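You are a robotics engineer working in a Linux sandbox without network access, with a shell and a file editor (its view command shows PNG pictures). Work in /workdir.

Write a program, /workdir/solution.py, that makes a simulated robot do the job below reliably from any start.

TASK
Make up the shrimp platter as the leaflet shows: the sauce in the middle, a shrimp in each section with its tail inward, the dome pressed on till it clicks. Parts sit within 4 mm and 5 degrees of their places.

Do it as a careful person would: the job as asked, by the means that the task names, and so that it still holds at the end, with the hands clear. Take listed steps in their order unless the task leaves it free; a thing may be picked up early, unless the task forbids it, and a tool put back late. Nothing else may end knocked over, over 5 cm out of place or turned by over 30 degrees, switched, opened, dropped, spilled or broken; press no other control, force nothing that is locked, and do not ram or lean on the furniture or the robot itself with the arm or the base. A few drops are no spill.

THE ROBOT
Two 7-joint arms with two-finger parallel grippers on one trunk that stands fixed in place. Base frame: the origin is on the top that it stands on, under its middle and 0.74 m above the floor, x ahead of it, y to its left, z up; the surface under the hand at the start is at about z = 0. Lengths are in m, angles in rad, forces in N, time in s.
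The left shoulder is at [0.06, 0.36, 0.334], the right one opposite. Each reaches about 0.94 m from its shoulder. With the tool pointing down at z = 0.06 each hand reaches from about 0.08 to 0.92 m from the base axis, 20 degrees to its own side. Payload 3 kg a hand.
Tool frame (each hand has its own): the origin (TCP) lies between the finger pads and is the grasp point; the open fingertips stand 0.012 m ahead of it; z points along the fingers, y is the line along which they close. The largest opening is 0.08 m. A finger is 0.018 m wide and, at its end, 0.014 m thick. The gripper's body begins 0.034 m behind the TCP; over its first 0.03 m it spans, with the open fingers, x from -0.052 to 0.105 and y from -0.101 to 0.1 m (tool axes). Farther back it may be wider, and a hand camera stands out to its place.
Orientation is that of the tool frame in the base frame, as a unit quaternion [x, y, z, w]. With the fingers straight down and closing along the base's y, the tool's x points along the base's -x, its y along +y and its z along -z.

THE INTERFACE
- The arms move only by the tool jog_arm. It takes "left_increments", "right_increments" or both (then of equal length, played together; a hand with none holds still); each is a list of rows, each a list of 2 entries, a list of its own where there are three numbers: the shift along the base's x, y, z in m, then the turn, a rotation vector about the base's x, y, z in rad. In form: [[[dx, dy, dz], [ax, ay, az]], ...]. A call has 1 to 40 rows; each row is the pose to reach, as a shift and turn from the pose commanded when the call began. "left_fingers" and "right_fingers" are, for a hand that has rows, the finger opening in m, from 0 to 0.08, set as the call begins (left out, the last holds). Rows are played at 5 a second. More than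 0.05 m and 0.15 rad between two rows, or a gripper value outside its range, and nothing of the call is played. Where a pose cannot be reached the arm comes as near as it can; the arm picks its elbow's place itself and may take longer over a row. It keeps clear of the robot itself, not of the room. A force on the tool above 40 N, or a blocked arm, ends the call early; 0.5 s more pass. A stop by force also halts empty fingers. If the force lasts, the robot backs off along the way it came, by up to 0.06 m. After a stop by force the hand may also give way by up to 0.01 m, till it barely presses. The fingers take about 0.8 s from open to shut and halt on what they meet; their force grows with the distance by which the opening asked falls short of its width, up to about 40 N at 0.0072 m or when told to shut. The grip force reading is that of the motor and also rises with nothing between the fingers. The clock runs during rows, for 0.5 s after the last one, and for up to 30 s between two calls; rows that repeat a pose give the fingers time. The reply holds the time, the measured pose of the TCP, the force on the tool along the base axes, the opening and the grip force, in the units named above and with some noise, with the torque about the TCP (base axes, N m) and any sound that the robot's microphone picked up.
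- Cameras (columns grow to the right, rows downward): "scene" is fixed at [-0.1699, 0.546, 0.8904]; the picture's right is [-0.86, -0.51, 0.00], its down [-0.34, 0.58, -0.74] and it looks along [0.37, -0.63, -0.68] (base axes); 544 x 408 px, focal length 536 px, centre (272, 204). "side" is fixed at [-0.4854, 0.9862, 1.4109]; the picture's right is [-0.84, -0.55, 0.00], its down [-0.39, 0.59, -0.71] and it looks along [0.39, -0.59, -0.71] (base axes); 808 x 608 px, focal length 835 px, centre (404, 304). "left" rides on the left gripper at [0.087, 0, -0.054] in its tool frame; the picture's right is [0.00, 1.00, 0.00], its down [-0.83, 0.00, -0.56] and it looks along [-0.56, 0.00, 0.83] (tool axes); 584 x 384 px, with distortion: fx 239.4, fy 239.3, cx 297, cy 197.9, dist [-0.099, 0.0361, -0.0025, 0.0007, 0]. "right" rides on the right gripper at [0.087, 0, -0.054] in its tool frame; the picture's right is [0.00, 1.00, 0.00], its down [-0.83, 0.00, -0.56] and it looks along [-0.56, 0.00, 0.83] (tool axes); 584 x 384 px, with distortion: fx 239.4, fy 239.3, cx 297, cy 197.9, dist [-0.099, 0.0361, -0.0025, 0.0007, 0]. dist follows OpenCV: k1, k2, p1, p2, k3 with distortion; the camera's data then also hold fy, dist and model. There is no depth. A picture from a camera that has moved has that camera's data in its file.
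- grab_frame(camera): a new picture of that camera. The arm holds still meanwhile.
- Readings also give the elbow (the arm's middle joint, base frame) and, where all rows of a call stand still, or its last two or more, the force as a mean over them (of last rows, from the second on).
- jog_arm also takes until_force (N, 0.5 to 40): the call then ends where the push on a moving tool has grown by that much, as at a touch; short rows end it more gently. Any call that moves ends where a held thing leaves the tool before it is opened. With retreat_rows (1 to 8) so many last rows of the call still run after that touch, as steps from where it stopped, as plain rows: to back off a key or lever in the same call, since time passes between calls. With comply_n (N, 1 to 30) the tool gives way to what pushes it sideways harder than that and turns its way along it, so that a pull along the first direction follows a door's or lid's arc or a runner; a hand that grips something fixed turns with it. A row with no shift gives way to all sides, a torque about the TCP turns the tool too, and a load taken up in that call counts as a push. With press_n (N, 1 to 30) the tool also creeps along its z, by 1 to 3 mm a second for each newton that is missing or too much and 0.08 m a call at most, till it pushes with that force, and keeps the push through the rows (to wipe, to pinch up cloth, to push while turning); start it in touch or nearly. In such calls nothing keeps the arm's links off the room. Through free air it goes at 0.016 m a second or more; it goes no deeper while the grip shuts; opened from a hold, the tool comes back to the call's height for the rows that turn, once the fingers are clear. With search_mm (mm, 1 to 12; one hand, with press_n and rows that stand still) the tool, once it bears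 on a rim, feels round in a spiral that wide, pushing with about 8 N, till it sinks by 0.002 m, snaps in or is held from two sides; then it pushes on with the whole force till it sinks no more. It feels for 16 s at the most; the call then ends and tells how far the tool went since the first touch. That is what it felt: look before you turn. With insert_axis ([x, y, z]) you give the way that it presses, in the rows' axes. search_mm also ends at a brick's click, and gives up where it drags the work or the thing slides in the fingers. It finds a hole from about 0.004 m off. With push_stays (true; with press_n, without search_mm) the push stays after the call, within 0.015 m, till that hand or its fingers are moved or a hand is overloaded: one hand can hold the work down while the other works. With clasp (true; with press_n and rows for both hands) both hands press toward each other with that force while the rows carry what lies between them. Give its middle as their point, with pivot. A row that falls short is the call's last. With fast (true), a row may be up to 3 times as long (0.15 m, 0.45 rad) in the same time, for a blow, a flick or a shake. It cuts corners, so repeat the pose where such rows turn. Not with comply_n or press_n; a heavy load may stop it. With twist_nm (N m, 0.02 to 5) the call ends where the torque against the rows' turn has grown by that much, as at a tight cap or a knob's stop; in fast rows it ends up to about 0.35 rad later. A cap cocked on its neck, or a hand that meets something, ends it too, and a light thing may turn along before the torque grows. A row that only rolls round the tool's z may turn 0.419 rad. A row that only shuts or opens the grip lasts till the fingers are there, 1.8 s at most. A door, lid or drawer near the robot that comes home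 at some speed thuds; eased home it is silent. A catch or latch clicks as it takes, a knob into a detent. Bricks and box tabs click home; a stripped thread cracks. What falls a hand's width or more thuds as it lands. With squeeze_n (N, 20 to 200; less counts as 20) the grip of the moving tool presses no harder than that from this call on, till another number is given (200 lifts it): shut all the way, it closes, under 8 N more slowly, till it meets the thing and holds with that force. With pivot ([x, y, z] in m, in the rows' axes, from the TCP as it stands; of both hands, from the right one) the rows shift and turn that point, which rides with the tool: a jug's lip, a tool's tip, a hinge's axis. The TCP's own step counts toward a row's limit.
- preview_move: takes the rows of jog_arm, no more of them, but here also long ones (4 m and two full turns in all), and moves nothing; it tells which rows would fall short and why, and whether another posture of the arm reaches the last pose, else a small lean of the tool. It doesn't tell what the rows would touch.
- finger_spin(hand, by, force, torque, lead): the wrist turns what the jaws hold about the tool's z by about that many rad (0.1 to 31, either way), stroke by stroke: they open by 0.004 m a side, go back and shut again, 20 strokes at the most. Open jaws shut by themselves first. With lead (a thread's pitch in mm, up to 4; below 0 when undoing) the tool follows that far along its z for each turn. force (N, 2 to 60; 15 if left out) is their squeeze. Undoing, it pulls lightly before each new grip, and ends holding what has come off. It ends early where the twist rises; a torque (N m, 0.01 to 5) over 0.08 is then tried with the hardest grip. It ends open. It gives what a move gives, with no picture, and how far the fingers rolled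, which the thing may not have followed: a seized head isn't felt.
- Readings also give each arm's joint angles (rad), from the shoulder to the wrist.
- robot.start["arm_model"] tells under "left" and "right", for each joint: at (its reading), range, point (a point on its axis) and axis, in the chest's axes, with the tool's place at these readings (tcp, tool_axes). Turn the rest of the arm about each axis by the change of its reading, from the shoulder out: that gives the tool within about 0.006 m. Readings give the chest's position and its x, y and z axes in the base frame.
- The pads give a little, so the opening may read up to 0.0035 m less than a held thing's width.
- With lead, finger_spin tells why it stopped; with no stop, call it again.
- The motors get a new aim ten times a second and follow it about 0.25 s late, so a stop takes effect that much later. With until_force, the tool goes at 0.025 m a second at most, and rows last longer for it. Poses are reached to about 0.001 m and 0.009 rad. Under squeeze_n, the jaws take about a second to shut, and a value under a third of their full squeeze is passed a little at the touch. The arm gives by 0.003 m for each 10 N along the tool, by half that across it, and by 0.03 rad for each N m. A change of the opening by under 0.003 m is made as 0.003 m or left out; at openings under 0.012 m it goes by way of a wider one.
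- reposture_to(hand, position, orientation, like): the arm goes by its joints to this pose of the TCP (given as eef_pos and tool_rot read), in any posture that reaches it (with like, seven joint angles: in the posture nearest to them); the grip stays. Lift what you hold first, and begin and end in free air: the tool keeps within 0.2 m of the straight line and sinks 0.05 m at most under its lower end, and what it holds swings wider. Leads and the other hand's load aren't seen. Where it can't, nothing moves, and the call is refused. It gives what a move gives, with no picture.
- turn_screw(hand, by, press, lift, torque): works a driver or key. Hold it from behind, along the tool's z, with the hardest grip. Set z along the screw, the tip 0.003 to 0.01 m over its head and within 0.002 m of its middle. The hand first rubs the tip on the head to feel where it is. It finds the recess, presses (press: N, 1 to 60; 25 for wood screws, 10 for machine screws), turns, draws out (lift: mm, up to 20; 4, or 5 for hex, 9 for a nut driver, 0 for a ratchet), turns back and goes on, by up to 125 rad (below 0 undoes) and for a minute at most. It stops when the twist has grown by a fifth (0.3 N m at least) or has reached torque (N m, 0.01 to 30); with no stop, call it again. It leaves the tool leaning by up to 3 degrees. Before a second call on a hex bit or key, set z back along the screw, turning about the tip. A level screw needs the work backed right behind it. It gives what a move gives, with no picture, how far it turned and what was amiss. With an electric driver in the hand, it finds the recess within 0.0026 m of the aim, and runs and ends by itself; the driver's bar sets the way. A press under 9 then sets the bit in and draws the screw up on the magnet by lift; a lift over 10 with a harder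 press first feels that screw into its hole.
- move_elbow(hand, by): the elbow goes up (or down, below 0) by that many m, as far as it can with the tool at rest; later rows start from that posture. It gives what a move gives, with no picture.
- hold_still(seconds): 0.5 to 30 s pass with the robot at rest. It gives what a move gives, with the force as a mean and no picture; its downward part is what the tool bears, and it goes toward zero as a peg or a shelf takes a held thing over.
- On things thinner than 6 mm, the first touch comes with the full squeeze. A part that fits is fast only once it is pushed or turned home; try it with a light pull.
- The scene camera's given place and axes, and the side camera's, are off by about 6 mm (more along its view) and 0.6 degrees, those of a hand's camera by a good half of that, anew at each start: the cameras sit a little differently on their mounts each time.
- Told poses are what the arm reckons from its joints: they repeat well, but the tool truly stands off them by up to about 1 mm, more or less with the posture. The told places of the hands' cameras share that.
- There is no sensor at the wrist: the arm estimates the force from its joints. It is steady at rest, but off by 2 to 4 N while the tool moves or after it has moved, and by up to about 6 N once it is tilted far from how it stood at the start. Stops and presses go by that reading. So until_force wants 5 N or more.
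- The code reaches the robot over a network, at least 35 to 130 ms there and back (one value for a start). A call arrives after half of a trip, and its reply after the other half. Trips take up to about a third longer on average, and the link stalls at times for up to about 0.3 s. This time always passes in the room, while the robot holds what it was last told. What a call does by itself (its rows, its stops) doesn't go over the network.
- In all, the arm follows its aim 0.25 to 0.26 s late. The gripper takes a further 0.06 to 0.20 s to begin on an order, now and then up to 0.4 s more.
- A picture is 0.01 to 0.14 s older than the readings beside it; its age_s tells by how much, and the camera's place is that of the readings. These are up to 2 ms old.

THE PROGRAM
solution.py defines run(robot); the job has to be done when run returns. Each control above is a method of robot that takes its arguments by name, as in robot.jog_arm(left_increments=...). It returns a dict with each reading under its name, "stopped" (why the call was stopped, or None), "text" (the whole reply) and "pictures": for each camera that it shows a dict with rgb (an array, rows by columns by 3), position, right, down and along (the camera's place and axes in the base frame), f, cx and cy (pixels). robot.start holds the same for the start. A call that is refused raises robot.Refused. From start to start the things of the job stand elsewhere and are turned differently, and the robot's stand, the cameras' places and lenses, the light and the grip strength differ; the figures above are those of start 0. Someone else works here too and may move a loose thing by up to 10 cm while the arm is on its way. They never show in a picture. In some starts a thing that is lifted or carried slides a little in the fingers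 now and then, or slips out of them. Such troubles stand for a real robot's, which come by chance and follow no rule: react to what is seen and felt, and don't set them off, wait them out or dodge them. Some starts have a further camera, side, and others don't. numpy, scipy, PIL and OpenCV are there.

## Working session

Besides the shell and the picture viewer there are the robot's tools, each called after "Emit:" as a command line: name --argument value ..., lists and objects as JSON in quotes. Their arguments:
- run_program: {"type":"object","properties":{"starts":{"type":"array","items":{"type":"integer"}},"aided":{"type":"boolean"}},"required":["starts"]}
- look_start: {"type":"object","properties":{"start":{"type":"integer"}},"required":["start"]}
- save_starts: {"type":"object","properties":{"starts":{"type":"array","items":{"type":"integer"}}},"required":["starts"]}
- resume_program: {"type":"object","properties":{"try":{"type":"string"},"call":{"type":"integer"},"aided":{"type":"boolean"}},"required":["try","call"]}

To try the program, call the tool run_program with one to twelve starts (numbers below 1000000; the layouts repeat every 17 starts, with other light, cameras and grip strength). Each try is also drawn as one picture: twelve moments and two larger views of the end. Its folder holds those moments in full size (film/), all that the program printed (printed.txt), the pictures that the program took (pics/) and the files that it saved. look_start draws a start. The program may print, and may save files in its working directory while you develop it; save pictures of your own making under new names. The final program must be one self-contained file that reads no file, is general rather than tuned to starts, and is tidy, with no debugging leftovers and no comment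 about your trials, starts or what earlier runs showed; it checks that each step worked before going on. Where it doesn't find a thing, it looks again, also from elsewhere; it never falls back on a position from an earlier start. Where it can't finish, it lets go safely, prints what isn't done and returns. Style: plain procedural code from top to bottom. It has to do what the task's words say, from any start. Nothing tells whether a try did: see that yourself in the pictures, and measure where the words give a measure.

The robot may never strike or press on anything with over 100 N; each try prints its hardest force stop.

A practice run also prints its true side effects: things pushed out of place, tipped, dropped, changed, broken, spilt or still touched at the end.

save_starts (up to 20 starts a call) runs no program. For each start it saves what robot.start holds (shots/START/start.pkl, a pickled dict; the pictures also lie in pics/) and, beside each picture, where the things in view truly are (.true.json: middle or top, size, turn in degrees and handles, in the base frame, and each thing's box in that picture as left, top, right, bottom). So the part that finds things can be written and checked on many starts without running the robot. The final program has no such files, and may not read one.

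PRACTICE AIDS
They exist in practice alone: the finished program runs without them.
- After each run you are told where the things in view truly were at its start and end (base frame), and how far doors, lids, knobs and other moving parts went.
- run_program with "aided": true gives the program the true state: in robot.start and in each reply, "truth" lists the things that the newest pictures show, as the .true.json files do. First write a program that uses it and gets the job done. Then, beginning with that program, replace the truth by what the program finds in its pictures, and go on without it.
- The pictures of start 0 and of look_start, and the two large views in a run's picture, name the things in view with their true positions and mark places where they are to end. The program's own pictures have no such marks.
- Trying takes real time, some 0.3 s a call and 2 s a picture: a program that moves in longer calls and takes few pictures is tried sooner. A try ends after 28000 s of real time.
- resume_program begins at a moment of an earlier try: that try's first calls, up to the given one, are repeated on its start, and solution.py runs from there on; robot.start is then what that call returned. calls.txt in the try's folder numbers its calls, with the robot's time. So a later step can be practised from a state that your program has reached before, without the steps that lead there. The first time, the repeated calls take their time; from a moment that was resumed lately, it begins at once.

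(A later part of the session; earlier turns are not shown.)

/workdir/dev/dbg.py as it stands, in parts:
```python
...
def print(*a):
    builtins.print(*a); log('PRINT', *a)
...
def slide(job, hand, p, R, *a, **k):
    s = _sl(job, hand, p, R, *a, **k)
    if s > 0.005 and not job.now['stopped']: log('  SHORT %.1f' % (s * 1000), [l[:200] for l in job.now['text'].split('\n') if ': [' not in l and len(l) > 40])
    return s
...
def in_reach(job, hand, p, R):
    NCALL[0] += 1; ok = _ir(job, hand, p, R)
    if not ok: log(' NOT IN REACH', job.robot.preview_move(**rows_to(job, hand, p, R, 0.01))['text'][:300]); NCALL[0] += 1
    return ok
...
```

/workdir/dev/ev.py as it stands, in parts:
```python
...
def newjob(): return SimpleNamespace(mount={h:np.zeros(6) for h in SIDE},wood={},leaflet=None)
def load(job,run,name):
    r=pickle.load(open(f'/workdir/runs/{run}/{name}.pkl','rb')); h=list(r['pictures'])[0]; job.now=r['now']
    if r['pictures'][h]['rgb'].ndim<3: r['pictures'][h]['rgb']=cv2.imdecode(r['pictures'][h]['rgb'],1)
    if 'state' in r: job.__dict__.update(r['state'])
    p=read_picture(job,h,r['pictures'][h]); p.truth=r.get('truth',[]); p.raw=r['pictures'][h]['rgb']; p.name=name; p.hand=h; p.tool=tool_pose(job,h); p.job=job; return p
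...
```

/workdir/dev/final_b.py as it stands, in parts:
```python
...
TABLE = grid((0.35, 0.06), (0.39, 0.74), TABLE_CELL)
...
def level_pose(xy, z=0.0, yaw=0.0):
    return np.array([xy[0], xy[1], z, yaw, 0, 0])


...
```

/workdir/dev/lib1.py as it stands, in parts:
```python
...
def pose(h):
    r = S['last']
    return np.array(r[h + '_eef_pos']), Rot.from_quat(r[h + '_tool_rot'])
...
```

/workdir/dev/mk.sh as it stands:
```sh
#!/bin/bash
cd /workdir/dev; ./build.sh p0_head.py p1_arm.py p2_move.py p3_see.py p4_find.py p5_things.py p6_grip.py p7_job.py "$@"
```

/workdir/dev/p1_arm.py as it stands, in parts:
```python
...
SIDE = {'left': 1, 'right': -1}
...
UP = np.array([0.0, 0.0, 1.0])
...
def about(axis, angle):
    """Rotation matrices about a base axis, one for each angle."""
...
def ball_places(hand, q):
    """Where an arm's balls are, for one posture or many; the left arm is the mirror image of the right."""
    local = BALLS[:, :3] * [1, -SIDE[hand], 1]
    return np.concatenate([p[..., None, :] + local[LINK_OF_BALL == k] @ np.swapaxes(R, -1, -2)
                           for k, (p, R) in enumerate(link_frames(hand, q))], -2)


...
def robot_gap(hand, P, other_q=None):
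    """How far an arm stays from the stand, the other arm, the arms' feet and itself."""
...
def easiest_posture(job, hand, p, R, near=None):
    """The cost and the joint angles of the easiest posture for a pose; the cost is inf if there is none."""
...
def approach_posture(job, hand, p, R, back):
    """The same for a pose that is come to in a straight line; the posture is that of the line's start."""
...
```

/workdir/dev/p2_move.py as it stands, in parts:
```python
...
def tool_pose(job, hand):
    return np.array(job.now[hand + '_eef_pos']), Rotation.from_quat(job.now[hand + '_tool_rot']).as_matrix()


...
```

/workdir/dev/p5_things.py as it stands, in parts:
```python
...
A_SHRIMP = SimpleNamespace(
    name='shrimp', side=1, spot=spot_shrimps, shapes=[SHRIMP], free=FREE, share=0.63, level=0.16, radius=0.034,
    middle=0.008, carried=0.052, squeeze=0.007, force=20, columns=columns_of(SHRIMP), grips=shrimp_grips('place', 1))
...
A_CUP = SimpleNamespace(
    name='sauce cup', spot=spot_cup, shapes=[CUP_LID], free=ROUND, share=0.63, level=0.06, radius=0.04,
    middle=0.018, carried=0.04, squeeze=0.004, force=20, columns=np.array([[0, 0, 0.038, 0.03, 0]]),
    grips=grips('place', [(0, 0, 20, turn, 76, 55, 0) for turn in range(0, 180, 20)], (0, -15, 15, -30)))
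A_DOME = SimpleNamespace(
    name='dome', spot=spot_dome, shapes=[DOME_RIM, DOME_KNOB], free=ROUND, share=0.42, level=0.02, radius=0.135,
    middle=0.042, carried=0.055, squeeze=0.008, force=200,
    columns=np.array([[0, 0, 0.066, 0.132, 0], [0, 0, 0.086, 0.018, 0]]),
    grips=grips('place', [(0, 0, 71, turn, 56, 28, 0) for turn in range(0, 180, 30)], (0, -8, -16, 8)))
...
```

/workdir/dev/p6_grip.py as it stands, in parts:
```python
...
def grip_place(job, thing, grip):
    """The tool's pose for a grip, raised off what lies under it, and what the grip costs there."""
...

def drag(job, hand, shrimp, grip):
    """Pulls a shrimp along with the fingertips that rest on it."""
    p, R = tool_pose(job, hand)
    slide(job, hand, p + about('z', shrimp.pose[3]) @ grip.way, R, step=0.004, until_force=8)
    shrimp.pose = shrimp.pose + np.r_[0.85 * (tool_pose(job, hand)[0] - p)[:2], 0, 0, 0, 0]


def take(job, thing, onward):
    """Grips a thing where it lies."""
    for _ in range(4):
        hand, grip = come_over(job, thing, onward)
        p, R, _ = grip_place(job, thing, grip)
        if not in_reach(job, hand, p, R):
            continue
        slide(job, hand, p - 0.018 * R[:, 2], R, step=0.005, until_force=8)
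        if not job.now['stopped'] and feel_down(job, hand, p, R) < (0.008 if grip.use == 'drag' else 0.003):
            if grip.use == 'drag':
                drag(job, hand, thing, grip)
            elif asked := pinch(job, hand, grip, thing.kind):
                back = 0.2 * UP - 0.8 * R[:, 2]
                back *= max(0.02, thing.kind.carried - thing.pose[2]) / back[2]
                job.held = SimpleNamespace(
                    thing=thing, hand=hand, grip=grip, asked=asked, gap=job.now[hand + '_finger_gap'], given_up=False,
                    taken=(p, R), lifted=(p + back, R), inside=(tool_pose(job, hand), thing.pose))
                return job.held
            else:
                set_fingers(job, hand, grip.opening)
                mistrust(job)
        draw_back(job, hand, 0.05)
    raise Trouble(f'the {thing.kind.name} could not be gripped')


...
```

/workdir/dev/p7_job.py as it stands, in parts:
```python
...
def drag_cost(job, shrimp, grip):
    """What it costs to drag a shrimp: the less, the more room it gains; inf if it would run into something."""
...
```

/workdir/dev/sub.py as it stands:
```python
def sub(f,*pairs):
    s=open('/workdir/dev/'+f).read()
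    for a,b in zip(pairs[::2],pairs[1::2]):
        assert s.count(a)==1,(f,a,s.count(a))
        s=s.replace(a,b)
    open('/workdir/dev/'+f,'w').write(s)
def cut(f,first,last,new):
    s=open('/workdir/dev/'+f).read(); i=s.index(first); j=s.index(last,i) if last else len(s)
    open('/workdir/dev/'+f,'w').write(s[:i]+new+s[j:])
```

```bash
cd /workdir/dev; W=200 ./lg 058_start714 0 900 "CHECK\|REL" | tail -14; n=$(grep "passed its limit" /workdir/runs/058_start738/log.txt | head -1 | sed 's/^\[\([0-9]*\)\].*/\1/'); echo $n; W=200 ./lg 058_start738 $((n-30)) $((n+8)); sed -n "$((n-8)),$((n+3))p" /workdir/runs/058_start738/calls.txt | cut -c1-200;  for s in 712 715 716 717; do echo == $s; W=200 ./lg 058_start$s 0 900 "PRINT\|STOP\|SHORT\|REFUSED\|REACH\|VIAS" | grep -v "VERDICT\|calls\|made up"; done
```

```text
[173] LS [27] (0.271 -0.011 0.007 y176.1) moved 3.2 share 0.84 err [3. 0.2 0. ] yaw 1.1 REL [-0.7 0.6] -2.4
[203] LS [31] (0.442 -0.010 0.007 y-3.4) moved 3.4 share 0.99 err [-0.8 -0.7 0. ] yaw -0.4 REL [-1.2 0.9] -1.9
[235] LS [35] (0.356 0.074 0.007 y87.0) moved 4.1 share 0.96 err [-0.6 -1.8 0. ] yaw 0.0 REL [-0.9 0.7] -1.5
[270] LS [39] (0.294 -0.072 0.007 y-135.8) moved 4.2 share 0.98 err [-1.1 -1.5 0. ] yaw -0.8 REL [ 0.4 -0.3] 0.7
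[321] LS [45] (0.418 -0.072 0.007 y-49.5) moved 3.5 share 0.97 err [-0.7 0.7 0. ] yaw 0.5 REL [0. 0.7] -3.0
[348] LS [49] (0.357 -0.097 0.007 y-90.0) moved 3.6 share 0.99 err [-0. -0.9 0. ] yaw -1.0 REL [-0.1 0.4] 1.5
[376] locate sauce cup pic [50, 51, 52, 53, 54, 55] (0.358 -0.010 0.007 y-90.0) moved 1.6 share 0.94 REL [1.1 0.6] -0.0
[376] CHECK 1.3/2.4 1.1/0.9 1.4/-3.5 0.6/2.3 0.0/-1.6 0.9/-2.1 1.6/-3.6! 0.9/-2.4
[381] LS [56] (0.418 -0.072 0.007 y-49.6) moved 1.3 share 0.99 err [-0.8 0.5 0. ] yaw 0.4 REL [0.1 0.4] -3.1
[384] LS [57] (0.418 -0.072 0.007 y-49.9) moved 0.1 share 0.88 err [-0.9 0.6 0. ] yaw 0.1 REL [-0. 0.4] -3.4
[399] LS [59] (0.417 -0.071 0.007 y-49.4) moved 1.7 share 0.99 err [-1.4 0.1 0. ] yaw -0.4 REL [-0.8 0.4] -2.9
[428] locate sauce cup pic [60, 61, 62, 63, 64, 65] (0.357 -0.010 0.007 y-90.0) moved 0.2 share 0.89 REL [1.2 0.7] -0.0
[428] CHECK 1.3/2.6 1.1/0.9 1.4/-3.3 0.5/1.9 0.2/-1.9 1.0/-3.3 0.9/-2.2 0.9/-2.6
[468] locate dome pic [69] (0.356 -0.011 0.013 y0.0 l0.3) moved 2.4 share 0.87 err [-0.1 -0.4 -0.2] yaw 0.0 REL [ 0.2 -0.1] 0.0
334
[314] PP [44] (0.322 0.133 0.000 y-0.8) [0. 0.] share 0.63
[316] feel 0.2 [-0. -0.2 0.1] z 25.9 F [-0.7 0.2 -0.2]
[317] fingers 26.0 -> 25.7 0 N
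[320] PP [45] (0.322 0.133 0.000 y-0.8) [0. 0.] share 0.90
[320] LS [45] (0.322 0.046 0.007 y-90.1) moved 3.4 share 0.98 err [-0.2 0.5 0. ] yaw -0.1 REL [ 0.9 -0.7] 0.6
[320] CH (0.038 -0.232 0.000 y-12.8) left drag 12,54 [-10. -6.5 18.5] op 0 dir 0 pitch 30 follow 0.00 cost 8.5 rise 0.0 [ 0.8 0.8 1. 2.2 1.2 -0.5 -1.6]
[325] LS [46] (0.037 -0.233 0.000 y-11.7) moved 1.1 share 0.93 err [-0.8 -0.1 0. ] yaw 2.3 
[328] LS [47] (0.037 -0.233 0.000 y-12.3) moved 0.7 share 0.92 err [-0.6 -0.8 0. ] yaw 1.7 
[331] feel 0.7 [ 0.6 -0.2 0.2] z 25.4 F [-2.9 0.4 -0.6]
[332] SHORT 36.3 ["left hand out of reach, approached as far as the arm can: row 7 (row 7: the arm would meet the robot's body; short by 0.007 m and 0.0 rad)"]
[333] SHORT 50.0 ["left hand out of reach, approached as far as the arm can: row 1 (row 1: the arm would meet the robot's body; short by 0.01 m and 0.0 rad)"]
[333] CH (0.040 -0.218 0.000 y-12.3) left drag 25,49 [-11. -3. 18.5] op 0 dir -15 pitch 30 follow 0.00 cost 8.5 rise 0.0 [ 1. 0.5 0.3 2.3 -1.2 -0.2 0.4]
[334] DEVIATES [ 0.9 0.2 -0.3 2.5 -0.3 0.1 0.2] [ 1. 0.9 0.8 2.2 0.9 -0.5 -1.3]
[334] STOP reposture_to stopped (left hand): the force on the tool passed its limit at 40 N (the reading '' {'hand': 'left'}
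[334] PRINT stopped (left hand): the force on the tool passed its limit at 40 N 
[335] SHORT 99.8 ["left hand out of reach, approached as far as the arm can: row 3 (row 3: the arm would meet the robot's body; short by 0.011 m and 0.0 rad)"]
326 457.6 s jog_arm
327 458.6 s hold_still
328 458.7 s grab_frame
329 458.9 s preview_move
330 460.7 s jog_arm
331 463.9 s jog_arm
332 465.8 s jog_arm
333 466.6 s jog_arm
334 469.1 s reposture_to
335 470.5 s jog_arm
336 472.5 s reposture_to
337 475.0 s reposture_to
== 712
[62] STOP reposture_to stopped (right hand): the held thing left the tool
[62] PRINT stopped (right hand): the held thing left the tool
[132] STOP reposture_to stopped (right hand): the held thing left the tool
[132] PRINT stopped (right hand): the held thing left the tool
[507] STOP jog_arm 'snap' {}
== 715
[199] REF it found no way there [ 1.5 0.6 -0.2 1.8 -0. 0.8 -1.7]
[200] REF it found no way there [ 1.5 0.6 -0.2 1.8 -0. 0.8 -1.7]
[201] REF it found no way there [ 1.5 0.6 -0.2 1.8 -0. 0.8 -1.7]
[202] SHORT 5.7 ['left hand out of reach, approached as far as the arm can: row 4 (row 4: the arm would meet the other arm; short by 0.006 m and 0.035 rad)']
[203] SHORT 5.7 ['left hand out of reach, approached as far as the arm can: row 1 (row 1: the arm would meet the other arm; short by 0.006 m and 0.017 rad)']
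[238] STOP jog_arm stopped in row 6 (left hand): the held thing left the tool
[238] PRINT the shrimp has slipped out of the fingers
[612] STOP jog_arm 'snap' {}
== 716
[365] PRINT the shrimp is not where it was seen
[622] STOP jog_arm 'snap' {}
== 717
[290] STOP reposture_to stopped (left hand): the held thing left the tool
[290] PRINT stopped (left hand): the held thing left the tool
[507] STOP jog_arm 'snap' {}
```

```bash
cd /workdir/runs; for r in $(ls -d 0[45]*_start* ); do s=${r##*start}; if [ $((s % 17)) = 7 ] && [ -f $r/log.txt ]; then echo == $r; (cd ../dev; W=160 ./lg $r 0 2000 "choose shrimp (0.0[2-6].. -0.[12]\|SHORT\|passed its" | grep -v "(0.05. -0.10" | head -8); fi; done | tail -50
```

```text
== 041_start313
[506] CH (0.036 -0.233 0.000 y-13.2) left drag [-10. -6.5 18.5] op 0 dir 0 pitch 30 follow 0.00 cost 8.5 rise 0.0 [ 0.8 0.8 1. 2.2 1.2 -0.5 -1.6]
[518] SHORT 37.6 ["left hand out of reach, approached as far as the arm can: row 6 (row 6: the arm would meet the robot's body; short by 0.004 m and 0.0 rad)"]
[519] SHORT 30.2 ["left hand out of reach, approached as far as the arm can: row 3 (row 3: the arm would meet the robot's body; short by 0.009 m and 0.0 rad)"]
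[519] CH (0.039 -0.218 0.000 y-12.2) left drag [-11. -3. 18.5] op 0 dir -15 pitch 30 follow 0.00 cost 8.5 rise 0.0 [ 1. 0.5 0.3 2.3 -1.2 -0.2 0.4]
[533] CH (0.039 -0.210 0.000 y-11.4) left fetch [ 18. -11. 7.] op 31 dir 15 pitch 24 cost 7.4 rise 0.4 [ 1.6 0.5 -0.2 2.3 -1.2 -0.1 1.1]
== 057_start704
[449] CH (0.036 -0.233 0.000 y-12.1) left drag 12,54 [-10. -6.5 18.5] op 0 dir 0 pitch 30 follow 0.00 cost 8.5 rise 0.0 [ 0.8 0.8 1. 2.2 1.2 -0.5 -1.6]
[462] SHORT 20.0 ["left hand out of reach, approached as far as the arm can: row 4 (row 4: the arm would meet the robot's body; short by 0.009 m and 0.0 rad)"]
[462] CH (0.040 -0.219 0.000 y-12.3) left drag 25,49 [-11. -3. 18.5] op 0 dir -15 pitch 30 follow 0.00 cost 8.5 rise 0.0 [ 1. 0.5 0.3 2.3 -1.1 -0.2 0.4]
[476] CH (0.051 -0.197 0.000 y-11.9) left fetch [ 18. -11. 7.] op 31 dir 15 pitch 12 cost 6.0 rise 0.0 [ 0.7 0.6 0.7 2.2 -1. 0.4 0.8]
[481] CH (0.047 -0.201 0.000 y-23.7) left fetch [16. -4. 7.] op 28 dir 30 pitch 15 cost 8.2 rise 0.0 [ 0.8 0.6 0.7 2.3 -1.2 0.4 1. ]
== 058_start721
[313] CH (0.037 -0.233 0.000 y-11.9) left drag 11,54 [-10. -6.5 18.5] op 0 dir 0 pitch 30 follow 0.00 cost 8.5 rise 0.0 [ 0.8 0.8 1. 2.2 1.2 -0.5 -1.6]
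[325] SHORT 31.5 ["left hand out of reach, approached as far as the arm can: row 8 (row 8: the arm would meet the robot's body; short by 0.007 m and 0.0 rad)"]
[326] SHORT 50.0 ["left hand out of reach, approached as far as the arm can: row 1 (row 1: the arm would meet the robot's body; short by 0.01 m and 0.0 rad)"]
[326] CH (0.041 -0.213 0.000 y-12.7) left drag 26,49 [-11. -3. 18.5] op 0 dir -15 pitch 30 follow 0.00 cost 8.5 rise 0.0 [ 1.4 0.5 -0. 2.2 -1.5 -0.4 0.8]
[332] CH (0.048 -0.220 0.000 y-10.8) left drag 24,50 [-11. -3. 18.5] op 0 dir -15 pitch 30 follow 0.00 cost 8.5 rise 0.0 [ 1. 0.5 0.3 2.3 -1.2 -0.2 0.4]
[345] CH (0.054 -0.205 0.000 y-10.5) left fetch [ 18. -11. 7.] op 31 dir 15 pitch 24 cost 7.4 rise 0.4 [ 1.6 0.5 -0.2 2.3 -1.1 -0.1 1.1]
== 058_start738
[320] CH (0.038 -0.232 0.000 y-12.8) left drag 12,54 [-10. -6.5 18.5] op 0 dir 0 pitch 30 follow 0.00 cost 8.5 rise 0.0 [ 0.8 0.8 1. 2.2 1.2 -0.5 -1.6]
[332] SHORT 36.3 ["left hand out of reach, approached as far as the arm can: row 7 (row 7: the arm would meet the robot's body; short by 0.007 m and 0.0 rad)"]
[333] SHORT 50.0 ["left hand out of reach, approached as far as the arm can: row 1 (row 1: the arm would meet the robot's body; short by 0.01 m and 0.0 rad)"]
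[333] CH (0.040 -0.218 0.000 y-12.3) left drag 25,49 [-11. -3. 18.5] op 0 dir -15 pitch 30 follow 0.00 cost 8.5 rise 0.0 [ 1. 0.5 0.3 2.3 -1.2 -0.2 0.4]
[334] STOP reposture_to stopped (left hand): the force on the tool passed its limit at 40 N (the reading '' {'hand': 'left'}
[334] PRINT stopped (left hand): the force on the tool passed its limit at 40 N 
[335] SHORT 99.8 ["left hand out of reach, approached as far as the arm can: row 3 (row 3: the arm would meet the robot's body; short by 0.011 m and 0.0 rad)"]
[385] CH (0.045 -0.222 0.000 y-15.6) left drag 1,55 [ -8. -10. 18.5] op 0 dir 15 pitch 30 follow 0.00 cost 8.5 rise 0.0 [ 0.8 0.6 0.7 2.2 -2. 0.2 1.6]
```

```bash
cd /workdir/dev; cat > t11.py <<'E'
from ev import *
job=newjob(); p=load(job,'058_start738','p045')
job.cup=SimpleNamespace(kind=A_CUP,pose=level_pose(job.platter,0.007)); job.dome=SimpleNamespace(kind=A_DOME,pose=level_pose((0.413,0.483)))
s=SimpleNamespace(kind=A_SHRIMP,pose=level_pose((0.038,-0.233),0,np.radians(-13)),views=1); job.shrimps=[s]; job.clutter=np.zeros(TABLE.shape[:2],bool); job.held=None; job.tried=[]
def g(hand,q): return robot_gap(hand,ball_places(hand,q[None]))[0]*1000
rows=[]
for grip in s.kind.grips:
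    P,R,c=grip_place(job,s,grip)
    for hand in SIDE:
        e,q=approach_posture(job,hand,P,R,-0.07*R[:,2])
        if e+c<np.inf:
            t=''
            if grip.use=='drag':
                w=about('z',s.pose[3])@grip.way; q0=easiest_posture(job,hand,P,R,q)[1]; t='drag_cost %.1f'%drag_cost(job,s,grip)
                for f in (0,0.33,0.66,1):
                    e2,q2=easiest_posture(job,hand,P+f*w,R,q0); e3,q3=easiest_posture(job,hand,P+f*w-0.05*R[:,2],R,q0)
                    t+=' | %.1f %.1f'%(e2,e3)
            rows.append((e+c,hand,grip.use,grip.point*1000,round(np.degrees(grip.pitch)),round(c,1),round(e,1),q,t))
for r in sorted(rows,key=lambda r:r[0])[:14]: print('%.1f'%r[0],*r[1:])
E
python t11.py; grep -A12 "^\[33[1-3]\]" /workdir/runs/058_start738/log.txt | head -0; python - <<'E'
import pickle
r=pickle.load(open('/workdir/runs/058_start738/p047.pkl','rb')); print(r['now']['left_joint angles'], r['now']['left_elbow'])
E
```

```text
17.9 left drag [-10.   -6.5  18.5] 30 8.5 9.4 [ 0.8  0.8  1.   2.2  1.2 -0.5 -1.6] drag_cost 4.0 | 7.3 6.0 | 8.1 inf | inf inf | inf inf
21.6 left drag [ -8.  -10.   18.5] 30 8.5 13.1 [ 1.1  0.7  0.8  2.2  1.2 -0.5 -1.2] drag_cost 4.0 | 9.8 6.8 | 8.8 inf | inf inf | inf inf
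[0.988, 0.744, 0.81, 2.234, 1.068, -0.429, -1.405] [0.1509, 0.114, 0.528]
```

```bash
cd /workdir/dev; cat > fix14.py <<'E'
from sub import *
cut('p6_grip.py','def drag(job','def take(','''def drag(job, hand, shrimp, grip):
    """Pulls a shrimp along with the fingertips that rest on it; if the hand can't rise at the end, it goes back."""
    p, R = tool_pose(job, hand)
    slide(job, hand, p + about('z', shrimp.pose[3]) @ grip.way, R, step=0.004, until_force=8)
    end = tool_pose(job, hand)[0]
    shrimp.pose = shrimp.pose + np.r_[0.85 * (end - p)[:2], 0, 0, 0, 0]
    if not in_reach(job, hand, end - 0.05 * R[:, 2], R):
        slide(job, hand, p + 0.002 * UP, R, step=0.004, until_force=8)


''')
E
python fix14.py; ./mk.sh dbg.py; python -c "print([(n,n%17) for n in (755,772,789,806,768,785,757,761,766,767,769,770)])"
```

```text
[(755, 7), (772, 7), (789, 7), (806, 7), (768, 3), (785, 3), (757, 9), (761, 13), (766, 1), (767, 2), (769, 4), (770, 5)]
```

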